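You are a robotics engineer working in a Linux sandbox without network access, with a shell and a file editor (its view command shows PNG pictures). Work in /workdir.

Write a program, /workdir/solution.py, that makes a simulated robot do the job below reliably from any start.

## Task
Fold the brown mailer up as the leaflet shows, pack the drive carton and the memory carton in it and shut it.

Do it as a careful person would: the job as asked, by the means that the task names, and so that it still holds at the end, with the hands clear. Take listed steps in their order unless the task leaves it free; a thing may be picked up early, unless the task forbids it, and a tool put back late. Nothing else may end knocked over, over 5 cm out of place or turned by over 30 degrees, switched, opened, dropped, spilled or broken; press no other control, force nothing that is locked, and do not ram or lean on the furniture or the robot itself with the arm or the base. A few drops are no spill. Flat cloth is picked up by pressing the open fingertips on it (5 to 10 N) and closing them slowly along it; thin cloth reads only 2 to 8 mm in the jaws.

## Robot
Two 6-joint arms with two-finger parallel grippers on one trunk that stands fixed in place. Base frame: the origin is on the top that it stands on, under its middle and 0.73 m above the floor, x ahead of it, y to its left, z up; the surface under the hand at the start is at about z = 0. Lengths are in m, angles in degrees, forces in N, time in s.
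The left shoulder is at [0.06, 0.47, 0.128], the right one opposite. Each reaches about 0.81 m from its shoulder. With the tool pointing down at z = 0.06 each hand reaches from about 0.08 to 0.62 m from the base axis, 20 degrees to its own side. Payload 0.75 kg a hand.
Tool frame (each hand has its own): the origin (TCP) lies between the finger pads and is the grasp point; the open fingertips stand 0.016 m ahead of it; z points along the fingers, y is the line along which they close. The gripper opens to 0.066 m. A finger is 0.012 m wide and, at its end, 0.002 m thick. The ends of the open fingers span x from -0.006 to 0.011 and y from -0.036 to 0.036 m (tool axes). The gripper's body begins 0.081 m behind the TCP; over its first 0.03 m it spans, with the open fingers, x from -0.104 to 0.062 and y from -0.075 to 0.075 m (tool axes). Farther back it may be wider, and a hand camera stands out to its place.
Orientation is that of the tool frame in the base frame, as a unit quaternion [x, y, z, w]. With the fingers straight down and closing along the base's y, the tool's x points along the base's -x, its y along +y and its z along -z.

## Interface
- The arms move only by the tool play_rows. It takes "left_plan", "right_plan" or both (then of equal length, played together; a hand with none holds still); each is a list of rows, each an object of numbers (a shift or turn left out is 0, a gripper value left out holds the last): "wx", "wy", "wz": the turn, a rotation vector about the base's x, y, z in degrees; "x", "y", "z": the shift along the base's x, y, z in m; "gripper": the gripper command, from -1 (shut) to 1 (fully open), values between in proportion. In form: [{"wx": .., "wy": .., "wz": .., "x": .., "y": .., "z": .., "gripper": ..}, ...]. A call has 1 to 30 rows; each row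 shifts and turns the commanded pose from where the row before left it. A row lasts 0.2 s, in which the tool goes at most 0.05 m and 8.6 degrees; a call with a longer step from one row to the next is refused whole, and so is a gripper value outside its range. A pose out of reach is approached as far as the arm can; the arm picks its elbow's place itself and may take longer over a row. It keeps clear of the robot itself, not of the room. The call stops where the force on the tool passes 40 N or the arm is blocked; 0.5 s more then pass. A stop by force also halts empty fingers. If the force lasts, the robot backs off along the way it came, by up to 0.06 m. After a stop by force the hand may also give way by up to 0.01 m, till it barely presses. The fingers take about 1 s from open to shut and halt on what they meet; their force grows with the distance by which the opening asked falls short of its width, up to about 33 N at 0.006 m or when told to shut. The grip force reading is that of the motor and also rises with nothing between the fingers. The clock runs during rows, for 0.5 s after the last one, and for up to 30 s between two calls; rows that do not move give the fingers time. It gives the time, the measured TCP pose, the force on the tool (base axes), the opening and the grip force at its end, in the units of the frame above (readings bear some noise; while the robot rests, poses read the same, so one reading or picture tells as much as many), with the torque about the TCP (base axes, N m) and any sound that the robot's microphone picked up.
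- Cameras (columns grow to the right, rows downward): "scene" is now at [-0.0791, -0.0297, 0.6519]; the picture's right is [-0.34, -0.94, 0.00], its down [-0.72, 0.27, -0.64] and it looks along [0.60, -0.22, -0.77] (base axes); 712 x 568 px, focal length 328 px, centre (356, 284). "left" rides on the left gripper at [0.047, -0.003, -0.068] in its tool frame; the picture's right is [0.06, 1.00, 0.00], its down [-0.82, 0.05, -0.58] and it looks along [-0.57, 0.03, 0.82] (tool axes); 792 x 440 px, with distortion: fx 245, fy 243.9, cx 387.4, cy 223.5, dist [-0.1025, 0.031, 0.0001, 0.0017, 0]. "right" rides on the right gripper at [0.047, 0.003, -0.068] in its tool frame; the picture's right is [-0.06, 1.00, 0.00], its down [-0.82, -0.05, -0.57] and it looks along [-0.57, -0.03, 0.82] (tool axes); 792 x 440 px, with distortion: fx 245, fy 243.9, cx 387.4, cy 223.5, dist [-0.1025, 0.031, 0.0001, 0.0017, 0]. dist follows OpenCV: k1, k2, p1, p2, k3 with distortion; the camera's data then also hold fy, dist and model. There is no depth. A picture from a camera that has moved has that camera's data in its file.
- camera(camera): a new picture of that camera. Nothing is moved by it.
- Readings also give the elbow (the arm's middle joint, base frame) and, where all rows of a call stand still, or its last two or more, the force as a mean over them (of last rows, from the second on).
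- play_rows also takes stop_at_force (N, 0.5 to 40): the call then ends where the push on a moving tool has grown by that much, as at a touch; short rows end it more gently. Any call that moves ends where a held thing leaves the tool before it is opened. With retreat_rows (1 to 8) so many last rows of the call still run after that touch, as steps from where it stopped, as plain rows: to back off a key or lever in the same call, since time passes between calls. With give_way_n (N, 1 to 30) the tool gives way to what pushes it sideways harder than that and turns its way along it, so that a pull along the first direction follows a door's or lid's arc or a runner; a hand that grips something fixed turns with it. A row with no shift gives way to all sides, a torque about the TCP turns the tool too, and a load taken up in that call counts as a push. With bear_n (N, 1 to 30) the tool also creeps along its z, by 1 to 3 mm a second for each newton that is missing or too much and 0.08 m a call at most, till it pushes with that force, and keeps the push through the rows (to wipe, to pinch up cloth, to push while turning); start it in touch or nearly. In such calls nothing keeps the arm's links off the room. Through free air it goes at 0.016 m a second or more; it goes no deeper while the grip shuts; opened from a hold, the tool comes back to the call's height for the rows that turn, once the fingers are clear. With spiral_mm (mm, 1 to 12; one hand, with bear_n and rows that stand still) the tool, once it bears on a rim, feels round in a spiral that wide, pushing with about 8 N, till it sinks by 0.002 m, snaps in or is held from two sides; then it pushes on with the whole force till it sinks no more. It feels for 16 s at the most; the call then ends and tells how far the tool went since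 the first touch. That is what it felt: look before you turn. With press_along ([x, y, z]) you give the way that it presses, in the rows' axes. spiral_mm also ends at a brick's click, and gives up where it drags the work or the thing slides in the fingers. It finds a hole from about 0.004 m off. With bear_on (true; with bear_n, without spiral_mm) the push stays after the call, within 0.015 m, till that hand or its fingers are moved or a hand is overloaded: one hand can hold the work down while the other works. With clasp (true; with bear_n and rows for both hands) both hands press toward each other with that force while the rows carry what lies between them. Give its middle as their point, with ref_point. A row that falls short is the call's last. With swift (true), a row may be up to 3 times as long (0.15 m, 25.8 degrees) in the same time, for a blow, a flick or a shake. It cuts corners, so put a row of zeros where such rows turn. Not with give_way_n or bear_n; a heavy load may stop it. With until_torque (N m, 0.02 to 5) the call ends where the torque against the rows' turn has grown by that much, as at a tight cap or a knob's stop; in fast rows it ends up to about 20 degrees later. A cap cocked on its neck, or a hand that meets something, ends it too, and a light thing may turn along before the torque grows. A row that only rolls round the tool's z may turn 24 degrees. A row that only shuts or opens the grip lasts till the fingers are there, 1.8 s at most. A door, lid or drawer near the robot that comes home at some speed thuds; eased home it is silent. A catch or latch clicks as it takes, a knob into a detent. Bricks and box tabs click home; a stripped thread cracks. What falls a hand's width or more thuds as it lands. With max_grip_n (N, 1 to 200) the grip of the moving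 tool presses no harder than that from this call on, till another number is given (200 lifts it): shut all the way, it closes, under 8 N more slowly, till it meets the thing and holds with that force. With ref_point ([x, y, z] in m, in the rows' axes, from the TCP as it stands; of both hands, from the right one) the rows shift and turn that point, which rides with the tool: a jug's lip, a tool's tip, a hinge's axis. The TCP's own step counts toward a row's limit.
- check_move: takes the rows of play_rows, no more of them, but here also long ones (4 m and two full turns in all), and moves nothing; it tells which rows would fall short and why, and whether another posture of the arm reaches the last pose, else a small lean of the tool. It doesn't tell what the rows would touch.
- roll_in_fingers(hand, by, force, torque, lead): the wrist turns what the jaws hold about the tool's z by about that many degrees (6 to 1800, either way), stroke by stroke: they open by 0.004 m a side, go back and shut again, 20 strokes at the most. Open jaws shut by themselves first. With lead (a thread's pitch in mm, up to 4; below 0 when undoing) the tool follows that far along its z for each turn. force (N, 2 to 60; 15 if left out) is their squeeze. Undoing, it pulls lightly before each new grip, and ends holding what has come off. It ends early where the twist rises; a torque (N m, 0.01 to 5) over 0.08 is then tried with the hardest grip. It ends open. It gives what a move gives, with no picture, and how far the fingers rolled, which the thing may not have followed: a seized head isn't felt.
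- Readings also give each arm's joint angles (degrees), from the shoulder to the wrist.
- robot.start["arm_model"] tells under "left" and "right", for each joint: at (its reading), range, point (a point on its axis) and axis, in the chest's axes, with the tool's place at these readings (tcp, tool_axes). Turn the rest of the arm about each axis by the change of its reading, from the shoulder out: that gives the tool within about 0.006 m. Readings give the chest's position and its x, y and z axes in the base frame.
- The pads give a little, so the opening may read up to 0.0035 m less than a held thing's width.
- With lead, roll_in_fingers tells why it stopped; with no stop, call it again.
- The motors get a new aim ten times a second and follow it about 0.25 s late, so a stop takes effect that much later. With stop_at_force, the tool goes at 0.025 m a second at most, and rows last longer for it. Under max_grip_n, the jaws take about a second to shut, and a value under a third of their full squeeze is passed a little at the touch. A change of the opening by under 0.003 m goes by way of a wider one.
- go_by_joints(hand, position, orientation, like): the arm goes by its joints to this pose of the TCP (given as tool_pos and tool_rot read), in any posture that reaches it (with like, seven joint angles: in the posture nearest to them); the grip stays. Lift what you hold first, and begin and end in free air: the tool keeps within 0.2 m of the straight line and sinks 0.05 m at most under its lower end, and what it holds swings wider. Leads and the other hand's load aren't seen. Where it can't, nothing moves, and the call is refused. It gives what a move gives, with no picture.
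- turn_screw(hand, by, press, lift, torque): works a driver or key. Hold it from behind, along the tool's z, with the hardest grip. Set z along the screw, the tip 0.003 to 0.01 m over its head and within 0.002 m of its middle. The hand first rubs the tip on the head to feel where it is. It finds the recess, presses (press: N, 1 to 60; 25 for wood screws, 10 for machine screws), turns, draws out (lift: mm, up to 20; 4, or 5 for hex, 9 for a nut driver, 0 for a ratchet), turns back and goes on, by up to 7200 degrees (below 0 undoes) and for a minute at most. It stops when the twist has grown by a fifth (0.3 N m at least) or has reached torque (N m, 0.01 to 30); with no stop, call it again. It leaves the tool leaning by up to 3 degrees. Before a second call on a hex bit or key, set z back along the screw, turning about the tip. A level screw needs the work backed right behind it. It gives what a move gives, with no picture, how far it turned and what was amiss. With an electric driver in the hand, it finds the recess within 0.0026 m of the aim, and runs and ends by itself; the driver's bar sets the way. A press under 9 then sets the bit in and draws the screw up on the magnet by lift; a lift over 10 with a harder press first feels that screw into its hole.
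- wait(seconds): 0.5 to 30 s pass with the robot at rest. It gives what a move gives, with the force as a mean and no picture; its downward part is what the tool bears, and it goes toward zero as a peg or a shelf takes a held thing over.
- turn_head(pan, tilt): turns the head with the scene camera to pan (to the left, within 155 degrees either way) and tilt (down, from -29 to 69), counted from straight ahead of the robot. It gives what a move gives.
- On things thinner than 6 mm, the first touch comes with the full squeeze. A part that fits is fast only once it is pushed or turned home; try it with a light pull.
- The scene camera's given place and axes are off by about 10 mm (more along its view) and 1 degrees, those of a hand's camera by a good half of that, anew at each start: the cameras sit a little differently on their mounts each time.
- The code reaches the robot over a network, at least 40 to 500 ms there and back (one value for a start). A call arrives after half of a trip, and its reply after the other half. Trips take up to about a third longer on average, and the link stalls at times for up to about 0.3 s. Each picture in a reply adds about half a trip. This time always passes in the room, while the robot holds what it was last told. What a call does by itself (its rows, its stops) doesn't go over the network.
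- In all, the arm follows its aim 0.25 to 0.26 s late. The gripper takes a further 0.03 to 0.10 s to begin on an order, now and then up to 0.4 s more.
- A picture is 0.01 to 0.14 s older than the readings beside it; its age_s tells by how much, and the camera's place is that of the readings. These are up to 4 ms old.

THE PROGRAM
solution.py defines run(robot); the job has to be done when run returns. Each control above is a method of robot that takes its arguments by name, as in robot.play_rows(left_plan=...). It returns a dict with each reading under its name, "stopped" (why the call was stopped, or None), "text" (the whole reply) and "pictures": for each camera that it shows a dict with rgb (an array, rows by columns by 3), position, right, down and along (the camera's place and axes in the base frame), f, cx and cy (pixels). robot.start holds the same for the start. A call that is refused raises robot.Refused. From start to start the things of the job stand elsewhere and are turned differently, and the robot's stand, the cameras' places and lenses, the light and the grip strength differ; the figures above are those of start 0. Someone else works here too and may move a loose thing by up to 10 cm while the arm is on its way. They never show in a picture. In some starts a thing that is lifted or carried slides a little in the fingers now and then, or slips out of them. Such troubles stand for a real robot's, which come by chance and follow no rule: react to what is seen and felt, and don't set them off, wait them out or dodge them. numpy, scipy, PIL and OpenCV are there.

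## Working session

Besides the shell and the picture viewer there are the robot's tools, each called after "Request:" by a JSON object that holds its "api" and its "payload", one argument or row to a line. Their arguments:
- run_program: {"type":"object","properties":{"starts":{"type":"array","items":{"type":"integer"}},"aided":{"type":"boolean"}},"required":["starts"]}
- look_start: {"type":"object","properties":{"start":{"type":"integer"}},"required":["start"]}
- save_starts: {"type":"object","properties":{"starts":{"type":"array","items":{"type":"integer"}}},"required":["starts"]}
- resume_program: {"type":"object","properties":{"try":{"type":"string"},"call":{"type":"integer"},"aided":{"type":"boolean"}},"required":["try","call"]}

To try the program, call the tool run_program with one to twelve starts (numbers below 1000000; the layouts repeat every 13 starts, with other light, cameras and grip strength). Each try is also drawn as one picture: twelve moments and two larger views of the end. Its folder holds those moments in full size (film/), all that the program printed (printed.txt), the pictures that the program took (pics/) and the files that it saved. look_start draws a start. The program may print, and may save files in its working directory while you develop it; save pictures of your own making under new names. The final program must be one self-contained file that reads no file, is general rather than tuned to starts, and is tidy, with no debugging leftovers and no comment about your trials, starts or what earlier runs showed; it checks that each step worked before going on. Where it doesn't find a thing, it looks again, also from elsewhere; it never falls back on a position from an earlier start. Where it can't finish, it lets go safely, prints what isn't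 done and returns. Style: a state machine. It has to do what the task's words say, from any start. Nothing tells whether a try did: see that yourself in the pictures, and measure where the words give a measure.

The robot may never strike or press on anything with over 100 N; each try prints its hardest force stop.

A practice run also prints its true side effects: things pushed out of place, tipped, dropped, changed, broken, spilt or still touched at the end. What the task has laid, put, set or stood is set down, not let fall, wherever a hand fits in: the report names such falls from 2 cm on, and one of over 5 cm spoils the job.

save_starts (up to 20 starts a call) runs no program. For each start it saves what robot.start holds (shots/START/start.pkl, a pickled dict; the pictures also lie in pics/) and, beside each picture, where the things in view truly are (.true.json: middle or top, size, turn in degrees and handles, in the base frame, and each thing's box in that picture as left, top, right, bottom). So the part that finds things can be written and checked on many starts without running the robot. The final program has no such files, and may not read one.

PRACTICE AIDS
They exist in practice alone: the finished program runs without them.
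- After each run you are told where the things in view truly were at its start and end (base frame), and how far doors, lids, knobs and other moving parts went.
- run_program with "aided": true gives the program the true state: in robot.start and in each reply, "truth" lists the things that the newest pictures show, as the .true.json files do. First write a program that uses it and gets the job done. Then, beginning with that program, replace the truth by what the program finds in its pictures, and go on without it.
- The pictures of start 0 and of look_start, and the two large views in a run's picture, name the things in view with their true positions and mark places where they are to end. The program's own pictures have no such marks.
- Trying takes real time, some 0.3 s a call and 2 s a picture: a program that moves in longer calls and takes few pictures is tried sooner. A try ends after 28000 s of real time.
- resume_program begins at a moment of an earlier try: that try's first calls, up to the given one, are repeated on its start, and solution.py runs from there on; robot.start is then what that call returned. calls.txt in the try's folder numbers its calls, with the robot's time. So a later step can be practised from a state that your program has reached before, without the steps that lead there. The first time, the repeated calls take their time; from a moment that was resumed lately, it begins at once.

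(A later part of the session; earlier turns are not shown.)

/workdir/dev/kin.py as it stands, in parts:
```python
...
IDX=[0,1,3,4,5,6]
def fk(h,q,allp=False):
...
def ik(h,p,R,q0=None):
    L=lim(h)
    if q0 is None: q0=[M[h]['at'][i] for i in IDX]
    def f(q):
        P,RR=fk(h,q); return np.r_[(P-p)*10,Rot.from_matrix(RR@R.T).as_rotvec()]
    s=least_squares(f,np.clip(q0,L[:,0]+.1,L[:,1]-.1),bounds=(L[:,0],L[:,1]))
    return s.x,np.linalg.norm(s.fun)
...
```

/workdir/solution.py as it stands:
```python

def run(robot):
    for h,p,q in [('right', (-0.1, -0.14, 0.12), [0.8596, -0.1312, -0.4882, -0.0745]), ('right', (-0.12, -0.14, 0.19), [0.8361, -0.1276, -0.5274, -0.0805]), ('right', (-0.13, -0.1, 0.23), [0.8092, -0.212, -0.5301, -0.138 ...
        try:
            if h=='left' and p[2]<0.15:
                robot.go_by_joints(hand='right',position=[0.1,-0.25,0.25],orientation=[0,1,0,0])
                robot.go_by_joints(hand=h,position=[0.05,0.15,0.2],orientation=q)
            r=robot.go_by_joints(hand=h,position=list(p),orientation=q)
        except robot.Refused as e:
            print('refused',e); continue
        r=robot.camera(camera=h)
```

View /workdir/pics/a.png

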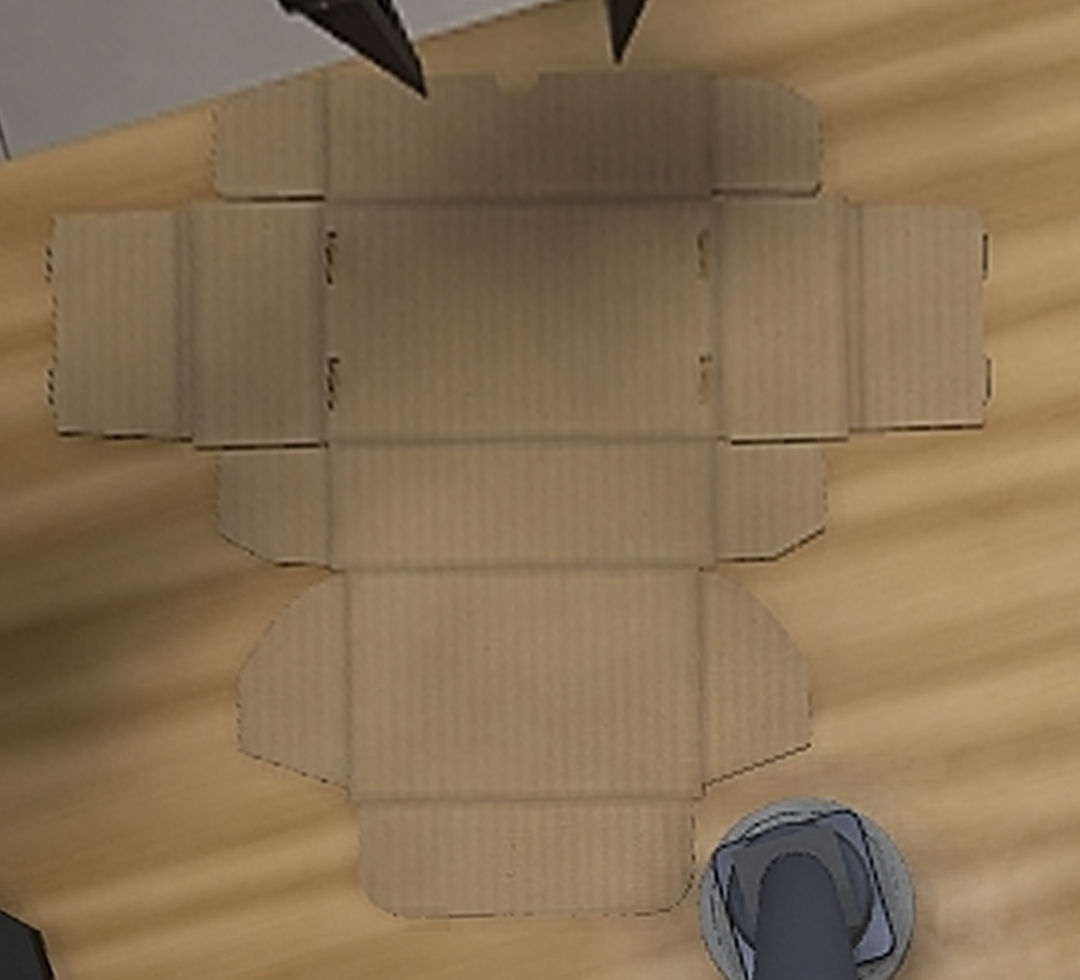

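```bash
cd /workdir/dev; cat > lib0.py <<'EOF'
import numpy as np, json, pickle
from scipy.spatial.transform import Rotation as Rot
np.set_printoptions(precision=4,suppress=True,linewidth=200)
H=('left','right')
def frame(z,x):
    z=np.array(z,float); z/=np.linalg.norm(z); x=np.array(x,float); x-=z*(x@z); x/=np.linalg.norm(x)
    return np.c_[x,np.cross(z,x),z]
def rot(ax,deg):
    v=np.array({'x':(1,0,0),'y':(0,1,0),'z':(0,0,1)}[ax] if isinstance(ax,str) else ax,float)
    return Rot.from_rotvec(v/np.linalg.norm(v)*np.radians(deg)).as_matrix()
DOWN=frame((0,0,-1),(-1,0,0))
class Bot:
    def __init__(s,robot):
        s.robot=robot; s.r=robot.start; s.cmd={h:s.read(h) for h in H}; s.log=open('log.txt','w'); s.recs=[]
    def p(s,*a): print(*a,file=s.log,flush=True)
    def read(s,h): return np.array(s.r[h+'_tool_pos']),Rot.from_quat(s.r[h+'_tool_rot']).as_matrix()
    def rec(s,kind,r):
        s.recs.append((kind,{k:v for k,v in r.items() if k!='pictures'},{c:{k:v for k,v in p.items() if k!='rgb'} for c,p in r['pictures'].items()},dict(s.cmd)))
        pickle.dump(s.recs,open('recs.pkl','wb'))
    def state(s,tag,hs=H):
        for h in hs:
            p,R=s.read(h); c,Rc=s.cmd[h]
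            s.p(len(s.recs),tag,h,'pos',p,'err mm',((p-c)*1e3).round(1),'deg',np.degrees(Rot.from_matrix(R@Rc.T).as_rotvec()).round(1),'F',s.r[h+'_wrist_force'],'op',s.r[h+'_opening'],s.r['stopped'] or '', [l for l in s.r['text'].split('\n') if 'sound' in l or 'heard' in l] or '')
    def go(s,tag='',left=None,right=None,v=0.04,w=8,hold=0,grip={},**kw):
        paths={h:(t if isinstance(t,list) else [t]) for h,t in (('left',left),('right',right)) if t is not None}
        for h in grip: paths.setdefault(h,[s.cmd[h]])
        n=max(len(p) for p in paths.values()); rows={h:[] for h in paths}; cur={h:s.cmd[h] for h in paths}
        for i in range(n):
            d={}
            for h,pa in paths.items():
                p,R=pa[min(i,len(pa)-1)]; p=np.array(p,float); R=cur[h][1] if R is None else R
                d[h]=(p-cur[h][0],np.degrees(Rot.from_matrix(R@cur[h][1].T).as_rotvec())); cur[h]=(p,R)
            k=max(1,int(np.ceil(max(max(np.linalg.norm(a)/v,np.linalg.norm(b)/w) for a,b in d.values()))))
            for h,(a,b) in d.items(): rows[h]+=[dict(zip(('x','y','z','wx','wy','wz'),map(float,np.r_[a,b]/k))) for _ in range(k)]
        for h in rows:
            rows[h]+=[{'x':0.0} for _ in range(hold)]
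            if h in grip: rows[h][0]['gripper']=float(grip[h])
        N=len(next(iter(rows.values())))
        for i in range(0,N,30):
            s.r=s.robot.play_rows(**{h+'_plan':rows[h][i:i+30] for h in rows},**kw); s.rec('rows',s.r)
            if s.r['stopped']: break
        s.cmd.update(cur); s.state(tag,list(paths))
        if s.r['stopped']:
            for h in paths: s.cmd[h]=s.read(h)
        return s.r
    def joints(s,h,p,R,like=None):
        s.r=s.robot.go_by_joints(hand=h,position=list(map(float,p)),orientation=list(map(float,Rot.from_matrix(R).as_quat())),**({'like':like} if like else {}))
        s.cmd[h]=(np.array(p,float),R); s.rec('joints',s.r); s.state('joints',[h]); s.p('   q',s.r[h+'_joint angles'])
    def pic(s,*cams):
        for c in cams:
            r=s.robot.camera(camera=c); s.rec('pic',r); s.truth=r.get('truth',[])
            s.p(len(s.recs),'pic',c,{t['name'][13:]:t['now'] for t in s.truth if abs(t.get('now',0))>0.5},[(t['centre'],t['yaw'],t['tilt']) for t in s.truth if t['name']=='brown mailer'])
        return r['pictures'][c]
    def head(s,pan,tilt):
        s.r=s.robot.turn_head(pan=pan,tilt=tilt); s.rec('head',s.r)
class Box:
    def __init__(s,x,y,deg): s.o=np.array([x,y,0.]); s.R=rot('z',deg)
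    def __call__(s,x,y,z,R=None): return (s.o+s.R@[x,y,z],None if R is None else s.R@R)
TIP=np.array([0.002,0,0.016])
def tip(pose,off=TIP): return (pose[0]-pose[1]@off,pose[1])
EOF
cat > mk.sh <<'EOF'
#!/bin/bash
cat /workdir/dev/lib0.py - > /workdir/solution.py
EOF
chmod +x mk.sh; ./mk.sh <<'EOF'
def run(robot):
    b=Bot(robot); B=Box(0.331,0.002,-7.7)
    b.head(0,60)
    b.go('a',left=((0.3,0.25,0.25),DOWN),right=((0.3,-0.25,0.25),DOWN))
    b.pic('scene')
    for i in range(3):
        b.go('dn',right=((0.3,-0.25,0.2),DOWN)); b.go('up',right=((0.3,-0.25,0.25),DOWN))
    b.go('hold',right=((0.3,-0.25,0.25),DOWN),hold=10)
    T=rot('y',35)@DOWN
    for x,y,z in [(0.0,-0.15,0.10),(0.05,0,0.10),(-0.08,-0.1,0.10),(-0.2,-0.05,0.10),(-0.08,0,0.22)]:
        b.go('look',right=B(x-0.02,y,z,rot('y',15)@DOWN)); b.pic('right')
    b.pic('scene')
    b.go('a',right=((0.3,-0.25,0.25),DOWN))
    for x,y,z in [(0.0,0.15,0.10),(0.05,0,0.10),(-0.08,0.1,0.10),(-0.2,0.05,0.10),(-0.08,0,0.22)]:
        b.go('look',left=B(x-0.02,y,z,rot('y',15)@DOWN)); b.pic('left')
    b.pic('scene')
    b.go('a',left=((0.3,0.06,0.10),DOWN),right=((0.3,-0.14,0.14),frame((0,1,-0.3),(0,0,-1))))
    b.pic('right')
    b.go('a',left=((0.3,0.06,0.10),rot('z',-90)@DOWN))
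    b.pic('right')
    b.go('a',grip={'left':-1},hold=5)
    b.pic('right','left','scene')
    b.go('a',left=((0.3,0.06,0.10),DOWN))
    b.pic('right')
    b.go('a',left=tip(B(0,0.04,0.03,DOWN)),right=((0.3,-0.14,0.10),frame((0,1,-0.5),(0,0,-1))))
    for z in [0.02,0.015,0.01,0.005,0,-0.005,-0.01,-0.015,-0.02]:
        b.go('press',left=tip(B(0,0.04,z,DOWN)),hold=3)
    b.pic('right','left','scene')
    b.go('a',left=tip(B(0,0.04,0.05,DOWN)))
EOF
```

```text
(no output)
```

Request:
{"api": "run_program", "payload": {
  "starts": [8],
  "aided": true
}}

```text
start 8: the program ran to its end; ended at 64 s after 57 calls; force stops 0; side effects: none; picture: runs/005_start8/film.png
truly, at the start (base frame, m): brown mailer middle [0.331, 0.002, 0.002], turned 82.0 degrees; drive carton middle [0.315, -0.391, 0.013], turned 81.0 degrees; brown mailer inside top [0.327, 0.003, 0.003], turned 82.0 degrees; memory carton middle [0.216, -0.375, 0.013], turned 81.0 degrees; order tray middle [0.266, -0.383, 0.006], turned 81.0 degrees; brown mailer right inner wall middle [0.357, 0.2, 0.002], turned to 0.0 degrees (shut 90.0, open 0.0); brown mailer left inner wall middle [0.304, -0.195, 0.002], turned to 0.0 degrees (shut 90.0, open 0.0); brown mailer left wall top middle [0.309, -0.161, 0.002], turned to 0.0 degrees (shut 90.0, open 0.0); brown mailer right wall top middle [0.353, 0.166, 0.002], turned to 0.0 degrees (shut 90.0, open 0.0); brown mailer left outer wall middle [0.313, -0.127, 0.002], turned to -0.0 degrees (shut 90.0, open 0.0); brown mailer right outer wall middle [0.348, 0.131, 0.002], turned to -0.0 degrees (shut 90.0, open 0.0); brown mailer left front ear middle [0.403, -0.13, 0.002], turned to -0.0 degrees (shut 90.0, open 0.0);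 brown mailer right front ear middle [0.435, 0.11, 0.002], turned to -0.0 degrees (shut 90.0, open 0.0); brown mailer right back ear middle [0.259, 0.134, 0.002], turned to 0.0 degrees (shut 90.0, open 0.0); brown mailer left back ear middle [0.226, -0.106, 0.002], turned to 0.0 degrees (shut 90.0, open 0.0)
truly, at the end (base frame, m): brown mailer middle [0.332, 0.001, 0.002], turned 82.0 degrees; drive carton middle [0.315, -0.391, 0.013], turned 81.0 degrees; brown mailer inside top [0.328, 0.001, 0.003], turned 82.0 degrees; memory carton middle [0.216, -0.375, 0.013], turned 81.0 degrees; brown mailer right outer wall middle [0.349, 0.13, 0.002], turned to 0.0 degrees (shut 90.0, open 0.0); brown mailer left outer wall middle [0.315, -0.128, 0.002], turned to 0.1 degrees (shut 90.0, open 0.0); brown mailer left wall top middle [0.31, -0.163, 0.002], turned to -0.0 degrees (shut 90.0, open 0.0); brown mailer right wall top middle [0.354, 0.164, 0.002], turned to -0.0 degrees (shut 90.0, open 0.0); brown mailer right back ear middle [0.26, 0.133, 0.002], turned to 0.0 degrees (shut 90.0, open 0.0); brown mailer left inner wall middle [0.305, -0.197, 0.002], turned to -0.0 degrees (shut 90.0, open 0.0); brown mailer right front ear middle [0.436, 0.109, 0.002], turned to 0.0 degrees (shut 90.0, open 0.0); brown mailer back wall middle [0.242, 0.013, 0.002], turned to 0.0 degrees (shut 90.0, open 0.0); brown mailer front wall middle [0.421, -0.011, 0.002], turned to 0.1 degrees (shut 90.0, open 0.0); brown mailer left back ear middle [0.227, -0.108, 0.002], turned to 0.0 degrees (shut 90.0, open 0.0); brown mailer right inner wall middle [0.358, 0.198, 0.002], turned to -0.0 degrees (shut 90.0, open 0.0); brown mailer left front ear middle [0.404, -0.131, 0.002],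 turned to -0.0 degrees (shut 90.0, open 0.0)
truly, parts that move: brown mailer right inner wall turns from 90 (shut) to 0 (open) degrees: 0 at the start, 0 to 0 on the way, -0 at the end; brown mailer left inner wall turns from 90 (shut) to 0 (open) degrees: 0 at the start, 0 to 0 on the way, -0 at the end; brown mailer left wall top turns from 90 (shut) to 0 (open) degrees: 0 at the start, 0 to 0 on the way, -0 at the end; brown mailer right wall top turns from 90 (shut) to 0 (open) degrees: 0 at the start, 0 to 0 on the way, -0 at the end; brown mailer left outer wall turns from 90 (shut) to 0 (open) degrees: -0 at the start, -0 to 0.3 on the way, 0.1 at the end; brown mailer right outer wall turns from 90 (shut) to 0 (open) degrees: -0 at the start, -0 to -0 on the way, 0 at the end; brown mailer left front ear turns from 90 (shut) to 0 (open) degrees: -0 at the start, -0 to -0 on the way, -0 at the end; brown mailer right front ear turns from 90 (shut) to 0 (open) degrees: -0 at the start, -0 to -0 on the way, 0 at the end
```

```bash
cd /workdir; d=$(ls -d runs/* | tail -1); ls $d $d/pics | grep -v json | tr '\n' ' '; cat $d/log.txt
```

```text
runs/005_start8: calls.txt film film.png log.txt pics printed.txt recs.pkl solution.py  runs/005_start8/pics: 000_left.png 000_right.png 000_scene.png 003_scene.png 014_right.png 016_right.png 018_right.png 021_right.png 023_right.png 024_scene.png 027_left.png 030_left.png 032_left.png 034_left.png 037_left.png 038_scene.png 040_right.png 043_right.png 045_right.png 046_left.png 047_scene.png 049_right.png 063_right.png 064_left.png 065_scene.png 2 a left pos [0.299  0.2506 0.2489] err mm [-1.   0.6 -1.1] deg [0.3 0.  0. ] F [-7.6, 7.8, -5.3] op 0.0659  
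2 a right pos [ 0.2978 -0.2526  0.2456] err mm [-2.2 -2.6 -4.4] deg [-0.6  0.3  0. ] F [-10.3, -9.5, -7.6] op 0.0661  
3 pic scene {} [([0.331, 0.002, 0.002], 82.0, 0)]
4 dn right pos [ 0.2996 -0.2482  0.2031] err mm [-0.4  1.8  3.1] deg [ 0.  -0.3  0.1] F [1.0, 2.9, 7.1] op 0.0661  
5 up right pos [ 0.2991 -0.2495  0.2423] err mm [-0.9  0.5 -7.7] deg [-0.5  0.2  0. ] F [-8.1, -8.1, -9.7] op 0.0661  
6 dn right pos [ 0.3002 -0.2497  0.2021] err mm [0.2 0.3 2.1] deg [-0.1 -0.2  0. ] F [1.9, 3.5, 7.2] op 0.0661  
7 up right pos [ 0.2981 -0.2488  0.2446] err mm [-1.9  1.2 -5.4] deg [-0.5  0.2  0.1] F [-8.2, -8.0, -9.9] op 0.0661  
8 dn right pos [ 0.299  -0.2489  0.2029] err mm [-1.   1.1  2.9] deg [-0.2 -0.1  0. ] F [3.6, 3.9, 6.5] op 0.0661  
9 up right pos [ 0.2979 -0.2506  0.2437] err mm [-2.1 -0.6 -6.3] deg [-0.8  0.6  0. ] F [-5.7, -5.3, -10.0] op 0.0661  
10 hold right pos [ 0.2983 -0.2503  0.2453] err mm [-1.7 -0.3 -4.7] deg [-0.8  0.6  0. ] F [-3.9, -3.8, -7.6] op 0.0661  
11 look right pos [ 0.2905 -0.152   0.0992] err mm [-0.6 -8.  -0.8] deg [-1.1 -0.2  0.1] F [-9.1, -12.9, -2.4] op 0.0661  
12 pic right {} [([0.331, 0.002, 0.002], 82.0, 0)]
13 look right pos [ 0.363  -0.0048  0.0936] err mm [ 2.3 -2.8 -6.4] deg [-1.1 -0.2 -0.3] F [-16.9, -21.7, -4.8] op 0.0661  
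14 pic right {} [([0.331, 0.002, 0.002], 82.0, 0)]
15 look right pos [ 0.2218 -0.0851  0.0883] err mm [  3.3  -1.4 -11.7] deg [-2.   0.2  0.1] F [9.9, 16.6, 0.5] op 0.0661  
16 pic right {} [([0.331, 0.002, 0.002], 82.0, 0)]
17 look right pos [ 0.1085 -0.0227  0.0975] err mm [ 2.2 -4.6 -2.5] deg [-1.4 -0.6  0.1] F [-3.7, -18.1, -1.0] op 0.0661  
18 pic right {} [([0.331, 0.002, 0.002], 82.0, 0)]
19 look right pos [0.2329 0.0145 0.2161] err mm [ 1.  -0.9 -3.9] deg [-0.9 -0.5  0.1] F [-13.4, -28.2, -13.3] op 0.0661  
20 pic right {} [([0.331, 0.002, 0.002], 82.0, 0)]
21 pic scene {} [([0.331, 0.002, 0.002], 82.0, 0)]
22 a right pos [ 0.2993 -0.2457  0.244 ] err mm [-0.7  4.3 -6. ] deg [-1.   1.  -0.1] F [11.2, 11.1, 7.3] op 0.0661  
23 look left pos [0.3285 0.1571 0.103 ] err mm [-2.8  3.8  3. ] deg [ 0.8 -0.7  0.2] F [-10.5, 11.4, -0.3] op 0.0659  
24 pic left {} [([0.331, 0.002, 0.002], 82.0, 0)]
25 look left pos [0.3606 0.0126 0.1021] err mm [-0.1 14.6  2.1] deg [ 0.2 -1.   0. ] F [-9.2, 12.6, -1.7] op 0.0659  
26 pic left {} [([0.331, 0.002, 0.002], 82.0, 0)]
27 look left pos [0.2457 0.1263 0.0922] err mm [ 0.4 11.8 -7.8] deg [ 1.3 -0.1  0.1] F [8.6, -13.2, -0.8] op 0.0659  
28 pic left {} [([0.331, 0.002, 0.002], 82.0, 0)]
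29 look left pos [0.118  0.0946 0.0921] err mm [-1.7 13.6 -7.9] deg [ 1.8 -0.5 -0.1] F [5.2, -15.1, -0.6] op 0.0659  
30 pic left {} [([0.331, 0.002, 0.002], 82.0, 0)]
31 look left pos [0.229  0.0316 0.2168] err mm [-2.9 16.2 -3.2] deg [ 0.6 -0.8 -0. ] F [-11.4, 21.1, -10.2] op 0.0659  
32 pic left {} [([0.331, 0.002, 0.002], 82.0, 0)]
33 pic scene {} [([0.331, 0.002, 0.002], 82.0, 0)]
34 a left pos [0.296  0.0735 0.0864] err mm [ -4.   13.5 -13.6] deg [ 2.1  0.6 -0.3] F [10.1, -16.8, 0.5] op 0.0659  
34 a right pos [ 0.2971 -0.1413  0.1371] err mm [-2.9 -1.3 -2.9] deg [-0.4  0.8 -0. ] F [-11.4, -5.7, 2.1] op 0.0661  
35 pic right {} [([0.331, 0.002, 0.002], 82.0, 0)]
36 a left pos [0.2969 0.0751 0.0857] err mm [ -3.1  15.1 -14.3] deg [1.3 1.5 0.2] F [3.8, -7.4, -2.7] op 0.0659  
37 pic right {} [([0.331, 0.002, 0.002], 82.0, 0)]
38 a left pos [0.2969 0.0753 0.0863] err mm [ -3.1  15.3 -13.7] deg [ 1.3  1.3 -0. ] F [0.3, -0.7, -5.4] op 0.0  
39 pic right {} [([0.331, 0.002, 0.002], 82.0, 0)]
40 pic left {} [([0.331, 0.002, 0.002], 82.0, 0)]
41 pic scene {} [([0.331, 0.002, 0.002], 82.0, 0)]
42 a left pos [0.2968 0.0767 0.0853] err mm [ -3.2  16.7 -14.7] deg [ 1.9  0.5 -0.2] F [1.2, -2.0, -5.6] op 0.0  
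43 pic right {} [([0.331, 0.002, 0.002], 82.0, 0)]
44 a left pos [0.3328 0.0587 0.0453] err mm [-5.5 17.3 -0.7] deg [ 1.1 -0.2  0.1] F [-8.5, 14.1, 0.5] op 0.0  
44 a right pos [ 0.2963 -0.1436  0.1   ] err mm [-3.7 -3.6  0. ] deg [ 0.4  0.8 -0. ] F [-10.2, -8.4, 1.6] op 0.0661  
45 press left pos [0.3352 0.055  0.0395] err mm [-3.1 13.6  3.5] deg [ 0.3 -0.7  0. ] F [2.0, -2.9, 5.1] op 0.0  
46 press left pos [0.3352 0.0547 0.0332] err mm [-3.1 13.3  2.2] deg [ 0.3 -0.7  0. ] F [0.8, -1.9, 5.2] op 0.0  
47 press left pos [0.3353 0.0545 0.028 ] err mm [-3.  13.1  2. ] deg [ 0.3 -0.7  0. ] F [1.7, -2.4, 5.5] op 0.0  
48 press left pos [0.3357 0.054  0.0238] err mm [-2.6 12.6  2.8] deg [ 0.3 -0.7  0. ] F [0.9, -3.3, 6.0] op 0.0  
49 press left pos [0.3359 0.0544 0.0217] err mm [-2.4 13.   5.7] deg [ 0.1 -0.8  0. ] F [5.3, -9.3, 14.0] op 0.0  
50 press left pos [0.3359 0.0544 0.0216] err mm [-2.4 13.  10.6] deg [-0.2 -0.8 -0.1] F [1.3, -6.0, 18.5] op 0.0  
51 press left pos [0.3363 0.0535 0.0219] err mm [-2.  12.1 15.9] deg [-0.4 -1.  -0.1] F [1.0, -2.4, 23.0] op 0.0  
52 press left pos [0.3372 0.0523 0.0217] err mm [-1.1 10.9 20.7] deg [-0.8 -1.3 -0.1] F [-0.6, -1.5, 28.1] op 0.0  
53 press left pos [0.3374 0.0519 0.0217] err mm [-0.9 10.5 25.7] deg [-1.3 -1.5 -0.2] F [0.2, -2.6, 32.5] op 0.0  
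54 pic right {} [([0.332, 0.0, 0.002], 82.0, 0)]
55 pic left {} [([0.332, 0.0, 0.002], 82.0, 0)]
56 pic scene {} [([0.332, 0.0, 0.002], 82.0, 0)]
57 a left pos [0.3325 0.0611 0.0457] err mm [ -5.8  19.7 -20.3] deg [2.5 0.8 0. ] F [0.6, 1.7, -7.4] op 0.0  
```

```bash
cd /workdir; cat > dev/m.py <<'EOF'
#!/usr/bin/env python3
"""montage: m.py run cols scale names...  (name may end in :x0,y0,x1,y1)"""
import sys,glob
from PIL import Image,ImageDraw
run=sorted(glob.glob('/workdir/runs/*'))[-1] if sys.argv[1]=='-' else glob.glob('/workdir/runs/%03d_*'%int(sys.argv[1]))[0]
cols=int(sys.argv[2]); sc=float(sys.argv[3]); ims=[]
allf=sorted(glob.glob(run+'/pics/*.png'))
for a in sys.argv[4:]:
    n,_,box=a.partition(':')
    if n[0] in 'slr' :
        cam={'s':'scene','l':'left','r':'right'}[n[0]]; fs=[f for f in allf if f.endswith(cam+'.png') and '/000_' not in f]
        if len(n)>1:
            if '~' in n: i,j=n[1:].split('~'); fs=fs[int(i) if i else None:int(j) if j else None]
            else: fs=[fs[int(n[1:])]]
    else: fs=glob.glob(run+'/pics/%03d_*.png'%int(n))
    for f in fs:
        im=Image.open(f).convert('RGB')
        if box: im=im.crop(tuple(map(int,box.split(','))))
        im=im.resize((int(im.width*sc),int(im.height*sc)),Image.LANCZOS); ImageDraw.Draw(im).text((3,3),f.split('/')[-1][:-4],fill=(255,255,0)); ims.append(im)
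w=max(i.width for i in ims); h=max(i.height for i in ims)
W=Image.new('RGB',(w*min(cols,len(ims)),h*((len(ims)+cols-1)//cols)))
for j,im in enumerate(ims): W.paste(im,(w*(j%cols),h*(j//cols)))
W.save('/workdir/pics/a.png'); print(W.size)
EOF
chmod +x dev/m.py; dev/m.py - 2 1 14 23 40 43 45 49 63 64
```

```text
(1584, 1760)
```

View /workdir/pics/a.png

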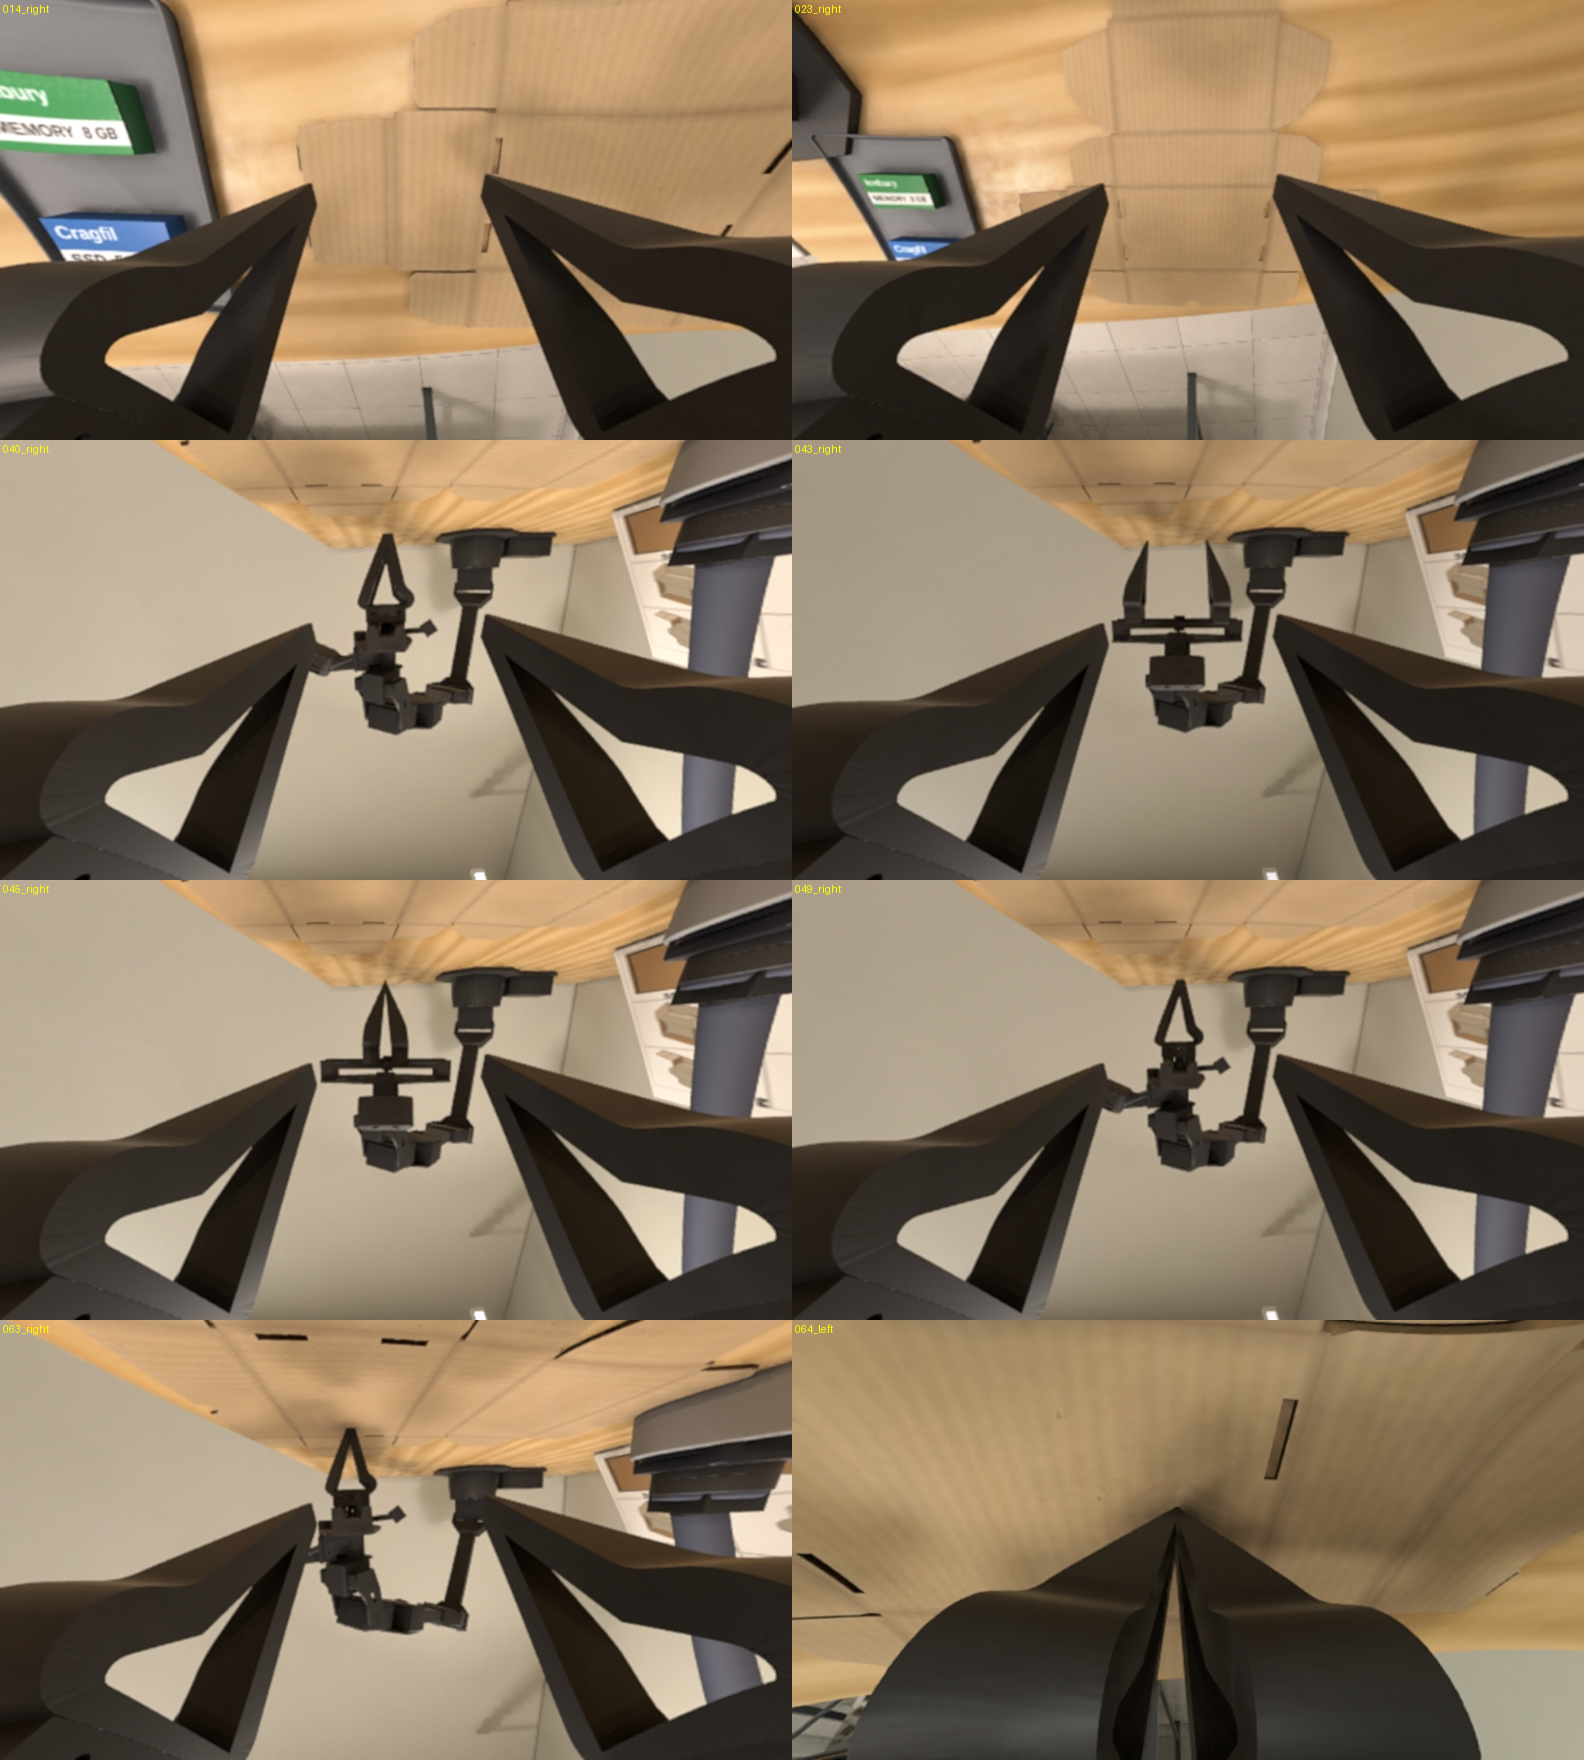

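```bash
cd /workdir/dev; cat > an1.py <<'EOF'
from kin import *
import sys,glob
np.set_printoptions(precision=2,suppress=True,linewidth=200)
def jac(h,q):
    P,R=fk(h,q); J=np.zeros((6,6))
    for i in range(6):
        d=np.array(q,float); d[i]+=0.01; P2,R2=fk(h,d)
        J[:,i]=np.r_[P2-P,Rot.from_matrix(R2@R.T).as_rotvec()]/np.radians(0.01)
    return J
if __name__=='__main__':
  recs=pickle.load(open(glob.glob('../runs/%03d_*'%int(sys.argv[1]))[0]+'/recs.pkl','rb'))
  for h in ['right','left']:
    for i,(k,r,c,cmd) in enumerate(recs[:-1]):
        if k!='rows': continue
        cmd=recs[i+1][3][h]
        q=np.array(r[h+'_joint angles'])[IDX]
        p=np.array(r[h+'_tool_pos']);R=Rot.from_quat(r[h+'_tool_rot']).as_matrix()
        qr,_=ik(h,p,R,q); qc,_=ik(h,*cmd,q)
        tau=jac(h,q).T@np.r_[r[h+'_wrist_force'],r[h+'_ft_torque']]
        if np.allclose(recs[i][3][h][0],cmd[0]): continue
        print(i+1,h[0],'q',q.round(0),'cmd-q',qc-qr,'tau',-tau,'fk',(fk(h,q)[0]-p)*1e3)
EOF
python3 an1.py 5
```

```text
2 r q [42. -7. 94. -0. 93. 42.] cmd-q [-0.04  0.26 -1.12  0.19  0.23 -0.03] tau [-0.02 -1.21 -5.29 -0.14 -3.19  0.04] fk [-0.06 -0.15  0.21]
4 r q [ 43.  -6. 102.  -0.  84.  43.] cmd-q [-0.42  0.05  0.54  0.23 -0.34 -0.33] tau [-0.42  1.73  2.36 -0.41  0.16 -0.05] fk [ 0.22 -0.02  0.12]
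5 r q [43. -6. 94. -0. 92. 43.] cmd-q [-0.28 -0.19 -1.27  0.18  0.98 -0.28] tau [ 0.19 -1.47 -4.69 -0.02 -1.89 -0.04] fk [ 0.04 -0.13 -0.38]
6 r q [ 43.  -6. 102.  -0.  84.  43.] cmd-q [-0.16  0.04  0.36  0.24 -0.31 -0.19] tau [-0.37  1.68  2.63 -0.35  0.37 -0.05] fk [-0.2   0.09  0.07]
7 r q [43. -6. 94. -0. 93. 43.] cmd-q [-0.49 -0.16 -0.86  0.18  0.54 -0.37] tau [ 0.06 -1.52 -4.73 -0.06 -1.9   0.03] fk [ 0.46  0.18 -0.07]
8 r q [ 43.  -6. 102.  -0.  84.  43.] cmd-q [-0.41  0.01  0.55  0.25 -0.63 -0.44] tau [-0.11  1.35  2.78 -0.21  0.68 -0.03] fk [ 0.01 -0.07 -0.21]
9 r q [43. -6. 94. -0. 93. 43.] cmd-q [-0.3  -0.21 -0.98  0.2   0.23 -0.29] tau [ 0.   -1.98 -4.07 -0.15 -1.16  0.01] fk [0.42 0.21 0.33]
11 r q [48. 16. 94. 12. 79. 53.] cmd-q [ 0.25  0.65 -1.09  0.96 -0.28 -0.05] tau [-0.08 -1.78 -5.69  0.78 -3.39  0.05] fk [-0.64  0.02 -0.23]
13 r q [ 53.  58.  23.  13. 107.  64.] cmd-q [ 0.09 -0.35 -0.49  0.8   0.12 -0.  ] tau [-1.23 -3.34 -4.97  0.07 -5.04 -0.02] fk [-0.26  0.07 -0.2 ]
15 r q [61. 20. 91. 14. 77. 65.] cmd-q [ 0.12 -1.99  0.7   0.86 -0.55 -0.21] tau [ 1.    0.64  5.59 -0.08  3.46  0.04] fk [-0.25 -0.08  0.11]
17 r q [78. 22. 85. 15. 75. 81.] cmd-q [ 0.01 -0.14 -0.14  1.01 -0.87 -0.4 ] tau [-0.93 -1.41 -5.94  0.55 -4.06  0.04] fk [ 0.15 -0.03 -0.28]
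19 r q [ 65.  43.  28.  15. 114.  78.] cmd-q [-0.19 -0.32 -0.07  0.93 -0.26  0.14] tau [-1.54 -3.7  -6.03  0.16 -5.65 -0.01] fk [-0.22 -0.15  0.24]
22 r q [43. -5. 93.  0. 94. 43.] cmd-q [-0.66 -1.36  0.34  0.04 -0.43 -0.78] tau [-0.13  0.13  4.68 -0.21  2.68 -0.  ] fk [-0.03  0.26  0.52]
34 r q [  30.    4.  136.  101.   58. -137.] cmd-q [-0.06  0.08 -0.54  0.21  0.11 -0.53] tau [-2.25  0.82 -3.11  1.53 -1.19  0.07] fk [ 0.   -0.07  0.57]
44 r q [  32.    6.  135.   96.   50. -135.] cmd-q [ 0.45  0.41 -0.98 -0.16 -0.87  0.05] tau [-1.48  0.3  -3.67  1.28 -1.45 -0.02] fk [ 0.09 -0.16 -0.19]
2 l q [43. -6. 93. -0. 93. 43.] cmd-q [-0.2   0.07 -0.29  0.25 -0.02 -0.18] tau [ 0.16 -0.56 -3.74  0.02 -2.33  0.04] fk [-0.1   0.03 -0.04]
23 l q [45. 22. 86.  8. 85. 36.] cmd-q [-0.34  1.01 -0.91  0.92 -0.09 -0.84] tau [-0.28 -0.87 -4.8   0.38 -3.36 -0.02] fk [ 0.19  0.15 -0.17]
25 l q [ 53.  60.  17.  11. 113.  49.] cmd-q [ 0.47  3.47 -6.51  1.35  0.6   1.44] tau [-0.37 -1.08 -2.14  0.05 -2.75 -0.02] fk [ 0.29 -0.03 -0.24]
27 l q [56. 18. 94. 11. 80. 46.] cmd-q [ 0.56  0.57 -2.5   0.87  0.85  0.29] tau [ 0.46  0.04  4.37 -0.1   2.9  -0.02] fk [ 0.09  0.17 -0.08]
29 l q [ 74.  14. 100.  13.  74.  62.] cmd-q [-0.18  0.81 -2.81  0.95  0.46 -0.39] tau [0.92 0.05 4.55 0.06 2.86 0.07] fk [ 0.25  0.2  -0.01]
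31 l q [ 64.  30.  50.  12. 108.  60.] cmd-q [ 0.15  5.21 -9.5   1.34  3.94  1.35] tau [-1.34 -2.32 -5.75  0.16 -4.09 -0.05] fk [-0.42 -0.22 -0.2 ]
34 l q [59. 25. 82. -0. 75. 59.] cmd-q [ 0.18  0.51 -3.56  0.58  0.98  0.36] tau [ 0.06  0.72  5.45 -0.12  3.58 -0.02] fk [ 0.5   0.15 -0.31]
44 l q [57. 33. 77. -1. 71. 49.] cmd-q [ 0.24  2.87 -5.23  0.83  1.51 -0.17] tau [ 0.41 -1.45 -5.15  0.19 -3.62 -0.05] fk [ 0.55  0.18 -0.08]
45 l q [57. 34. 77. -1. 70. 49.] cmd-q [ 0.25  2.94 -4.54  0.81  1.74 -0.05] tau [-0.04  2.49  2.15  0.13  0.35  0.07] fk [0.23 0.07 0.5 ]
46 l q [57. 34. 77. -1. 69. 49.] cmd-q [ 0.23  2.78 -4.54  0.81  1.9  -0.09] tau [-0.2   2.41  1.7  -0.01  0.03  0.01] fk [ 0.54 -0.12  0.11]
47 l q [57. 35. 77. -1. 68. 49.] cmd-q [ 0.23  2.71 -4.48  0.82  1.91 -0.1 ] tau [0.   2.67 2.08 0.12 0.22 0.04] fk [ 0.5  -0.04  0.38]
48 l q [57. 35. 77. -1. 67. 49.] cmd-q [ 0.23  2.63 -4.2   0.82  1.71 -0.1 ] tau [-0.52  2.99  2.35 -0.15  0.31 -0.02] fk [0.36 0.05 0.61]
49 l q [57. 35. 78. -1. 67. 49.] cmd-q [ 0.3   3.06 -4.39  0.77  1.72 -0.03] tau [-0.41  7.56  6.71  0.01  1.59  0.06] fk [ 0.17 -0.39  0.3 ]
50 l q [57. 35. 78. -1. 66. 49.] cmd-q [ 0.35  3.57 -4.31  0.62  1.32  0.2 ] tau [-1.16  9.13  6.25 -0.26  0.47  0.06] fk [ 0.05 -0.2   0.31]
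51 l q [57. 35. 78. -1. 66. 49.] cmd-q [ 0.32  4.03 -4.06  0.67  0.93  0.14] tau [-0.29 10.92  6.38 -0.02 -0.27  0.05] fk [ 0.09  0.01 -0.07]
52 l q [57. 35. 78. -1. 65. 49.] cmd-q [ 0.3   4.46 -3.88  0.75  0.79  0.09] tau [-0.73 13.23  7.21 -0.17 -0.64  0.07] fk [-0.17  0.21 -0.32]
53 l q [57. 35. 79. -1. 65. 49.] cmd-q [ 0.33  5.13 -4.08  0.64  0.83  0.29] tau [-0.75 15.45  8.78 -0.14 -0.44  0.12] fk [ 0.06 -0.06  0.01]
```

```bash
cd /workdir/dev; ./mk.sh <<'EOF'
def lean(az,el,roll='y'):
    a,e=np.radians([az,el]); z=np.array([np.cos(a)*np.cos(e),np.sin(a)*np.cos(e),-np.sin(e)]); side=np.array([-np.sin(a),np.cos(a),0])
    return {'y':frame(z,side),'-y':frame(z,-side),'x':frame(z,np.cross(side,z)),'-x':frame(z,-np.cross(side,z))}[roll]
def run(robot):
    b=Bot(robot); B=Box(0.331,0.002,-7.7)
    b.head(0,60)
    RL=lean(-90,55,'-y'); RR=lean(90,45,'y')
    b.p(RL,RR)
    low=np.array([0.002,0.034,0.016]); 
    if (RR@low)[2]>(RR@(low*[1,-1,1]))[2]: low=low*[1,-1,1]
    b.go('a',left=tip(B(0,0.0,0.06,RL)),right=tip(B(0,-0.255,0.06,RR),low),grip={'left':-1})
    b.go('a',left=tip(B(0,0.0,-0.012,RL)),right=tip(B(0,-0.255,0.01,RR),low),v=0.02)
    b.pic('right')
    b.go('dn',right=tip(B(0,-0.255,-0.006,RR),low),v=0.01,hold=2)
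    b.pic('right')
    b.go('in',right=tip(B(0,-0.222,-0.006,RR),low),v=0.005,hold=2)
    b.pic('right')
    b.go('up',right=tip(B(0,-0.220,0.02,RR),low),v=0.005,hold=2)
    b.pic('right','scene')
    for a in [20,40,60,80,100,120]:
        b.go('arc',right=tip(B(0,-0.098-0.1*np.cos(np.radians(a)),0.1*np.sin(np.radians(a)),RR),low),v=0.01,hold=2)
        b.pic('scene')
    b.go('away',right=tip(B(0,-0.25,0.15,RR),low),v=0.02,hold=2)
    b.pic('scene','right')
    robot.wait(seconds=20)
    b.pic('scene')
EOF
```

```text
(no output)
```

Request:
{"api": "run_program", "payload": {
  "starts": [8],
  "aided": true
}}

```text
start 8: the program ran to its end; ended at 50 s after 28 calls; force stops 1, the hardest at 44 N; side effects: mailer is still touched; picture: runs/006_start8/film.png
truly, at the start (base frame, m): brown mailer middle [0.331, 0.002, 0.002], turned 82.0 degrees; drive carton middle [0.315, -0.391, 0.013], turned 81.0 degrees; brown mailer inside top [0.327, 0.003, 0.003], turned 82.0 degrees; memory carton middle [0.216, -0.375, 0.013], turned 81.0 degrees; order tray middle [0.266, -0.383, 0.006], turned 81.0 degrees; brown mailer right inner wall middle [0.357, 0.2, 0.002], turned to 0.0 degrees (shut 90.0, open 0.0); brown mailer left inner wall middle [0.304, -0.195, 0.002], turned to 0.0 degrees (shut 90.0, open 0.0); brown mailer left wall top middle [0.309, -0.161, 0.002], turned to 0.0 degrees (shut 90.0, open 0.0); brown mailer right wall top middle [0.353, 0.166, 0.002], turned to 0.0 degrees (shut 90.0, open 0.0); brown mailer left outer wall middle [0.313, -0.127, 0.002], turned to -0.0 degrees (shut 90.0, open 0.0); brown mailer right outer wall middle [0.348, 0.131, 0.002], turned to -0.0 degrees (shut 90.0, open 0.0); brown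 mailer left front ear middle [0.403, -0.13, 0.002], turned to -0.0 degrees (shut 90.0, open 0.0); brown mailer right front ear middle [0.435, 0.11, 0.002], turned to -0.0 degrees (shut 90.0, open 0.0); brown mailer right back ear middle [0.259, 0.134, 0.002], turned to 0.0 degrees (shut 90.0, open 0.0); brown mailer left back ear middle [0.226, -0.106, 0.002], turned to 0.0 degrees (shut 90.0, open 0.0)
truly, at the end (base frame, m): brown mailer middle [0.336, -0.002, 0.002], turned 83.0 degrees; drive carton middle [0.315, -0.391, 0.013], turned 81.0 degrees; brown mailer inside top [0.332, -0.002, 0.003], turned 83.0 degrees; memory carton middle [0.216, -0.375, 0.013], turned 81.0 degrees; brown mailer back wall middle [0.246, 0.009, 0.002], turned to -0.0 degrees (shut 90.0, open 0.0); brown mailer front wall middle [0.426, -0.014, 0.002], turned to 0.1 degrees (shut 90.0, open 0.0); brown mailer right outer wall middle [0.353, 0.127, 0.002], turned to 0.0 degrees (shut 90.0, open 0.0); brown mailer right back ear middle [0.263, 0.129, 0.002], turned to 0.0 degrees (shut 90.0, open 0.0); brown mailer left outer wall middle [0.319, -0.131, 0.002], turned to 0.0 degrees (shut 90.0, open 0.0); brown mailer right front ear middle [0.44, 0.106, 0.002], turned to 0.0 degrees (shut 90.0, open 0.0); brown mailer right wall top middle [0.357, 0.161, 0.002], turned to -0.0 degrees (shut 90.0, open 0.0); brown mailer left back ear middle [0.232, -0.111, 0.002], turned to 0.1 degrees (shut 90.0, open 0.0); brown mailer left front ear middle [0.409, -0.134, 0.002], turned to -0.0 degrees (shut 90.0, open 0.0); brown mailer left wall top middle [0.315, -0.166, 0.002], turned to -0.0 degrees (shut 90.0, open 0.0); brown mailer lid middle [0.158, 0.021, 0.002], turned to -0.0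 degrees (shut 90.0, open 0.0); brown mailer left inner wall middle [0.31, -0.2, 0.002], turned to -0.0 degrees (shut 90.0, open 0.0)
truly, parts that move: brown mailer right inner wall turns from 90 (shut) to 0 (open) degrees: 0 at the start, 0 to 0 on the way, -0 at the end; brown mailer left inner wall turns from 90 (shut) to 0 (open) degrees: 0 at the start, 0 to 0 on the way, -0 at the end; brown mailer left wall top turns from 90 (shut) to 0 (open) degrees: 0 at the start, 0 to 0 on the way, -0 at the end; brown mailer right wall top turns from 90 (shut) to 0 (open) degrees: 0 at the start, 0 to 0 on the way, -0 at the end; brown mailer left outer wall turns from 90 (shut) to 0 (open) degrees: -0 at the start, -0 to -0 on the way, 0 at the end; brown mailer right outer wall turns from 90 (shut) to 0 (open) degrees: -0 at the start, -0 to -0 on the way, 0 at the end; brown mailer left front ear turns from 90 (shut) to 0 (open) degrees: -0 at the start, -0 to -0 on the way, -0 at the end; brown mailer right front ear turns from 90 (shut) to 0 (open) degrees: -0 at the start, -0 to -0 on the way, 0 at the end
```

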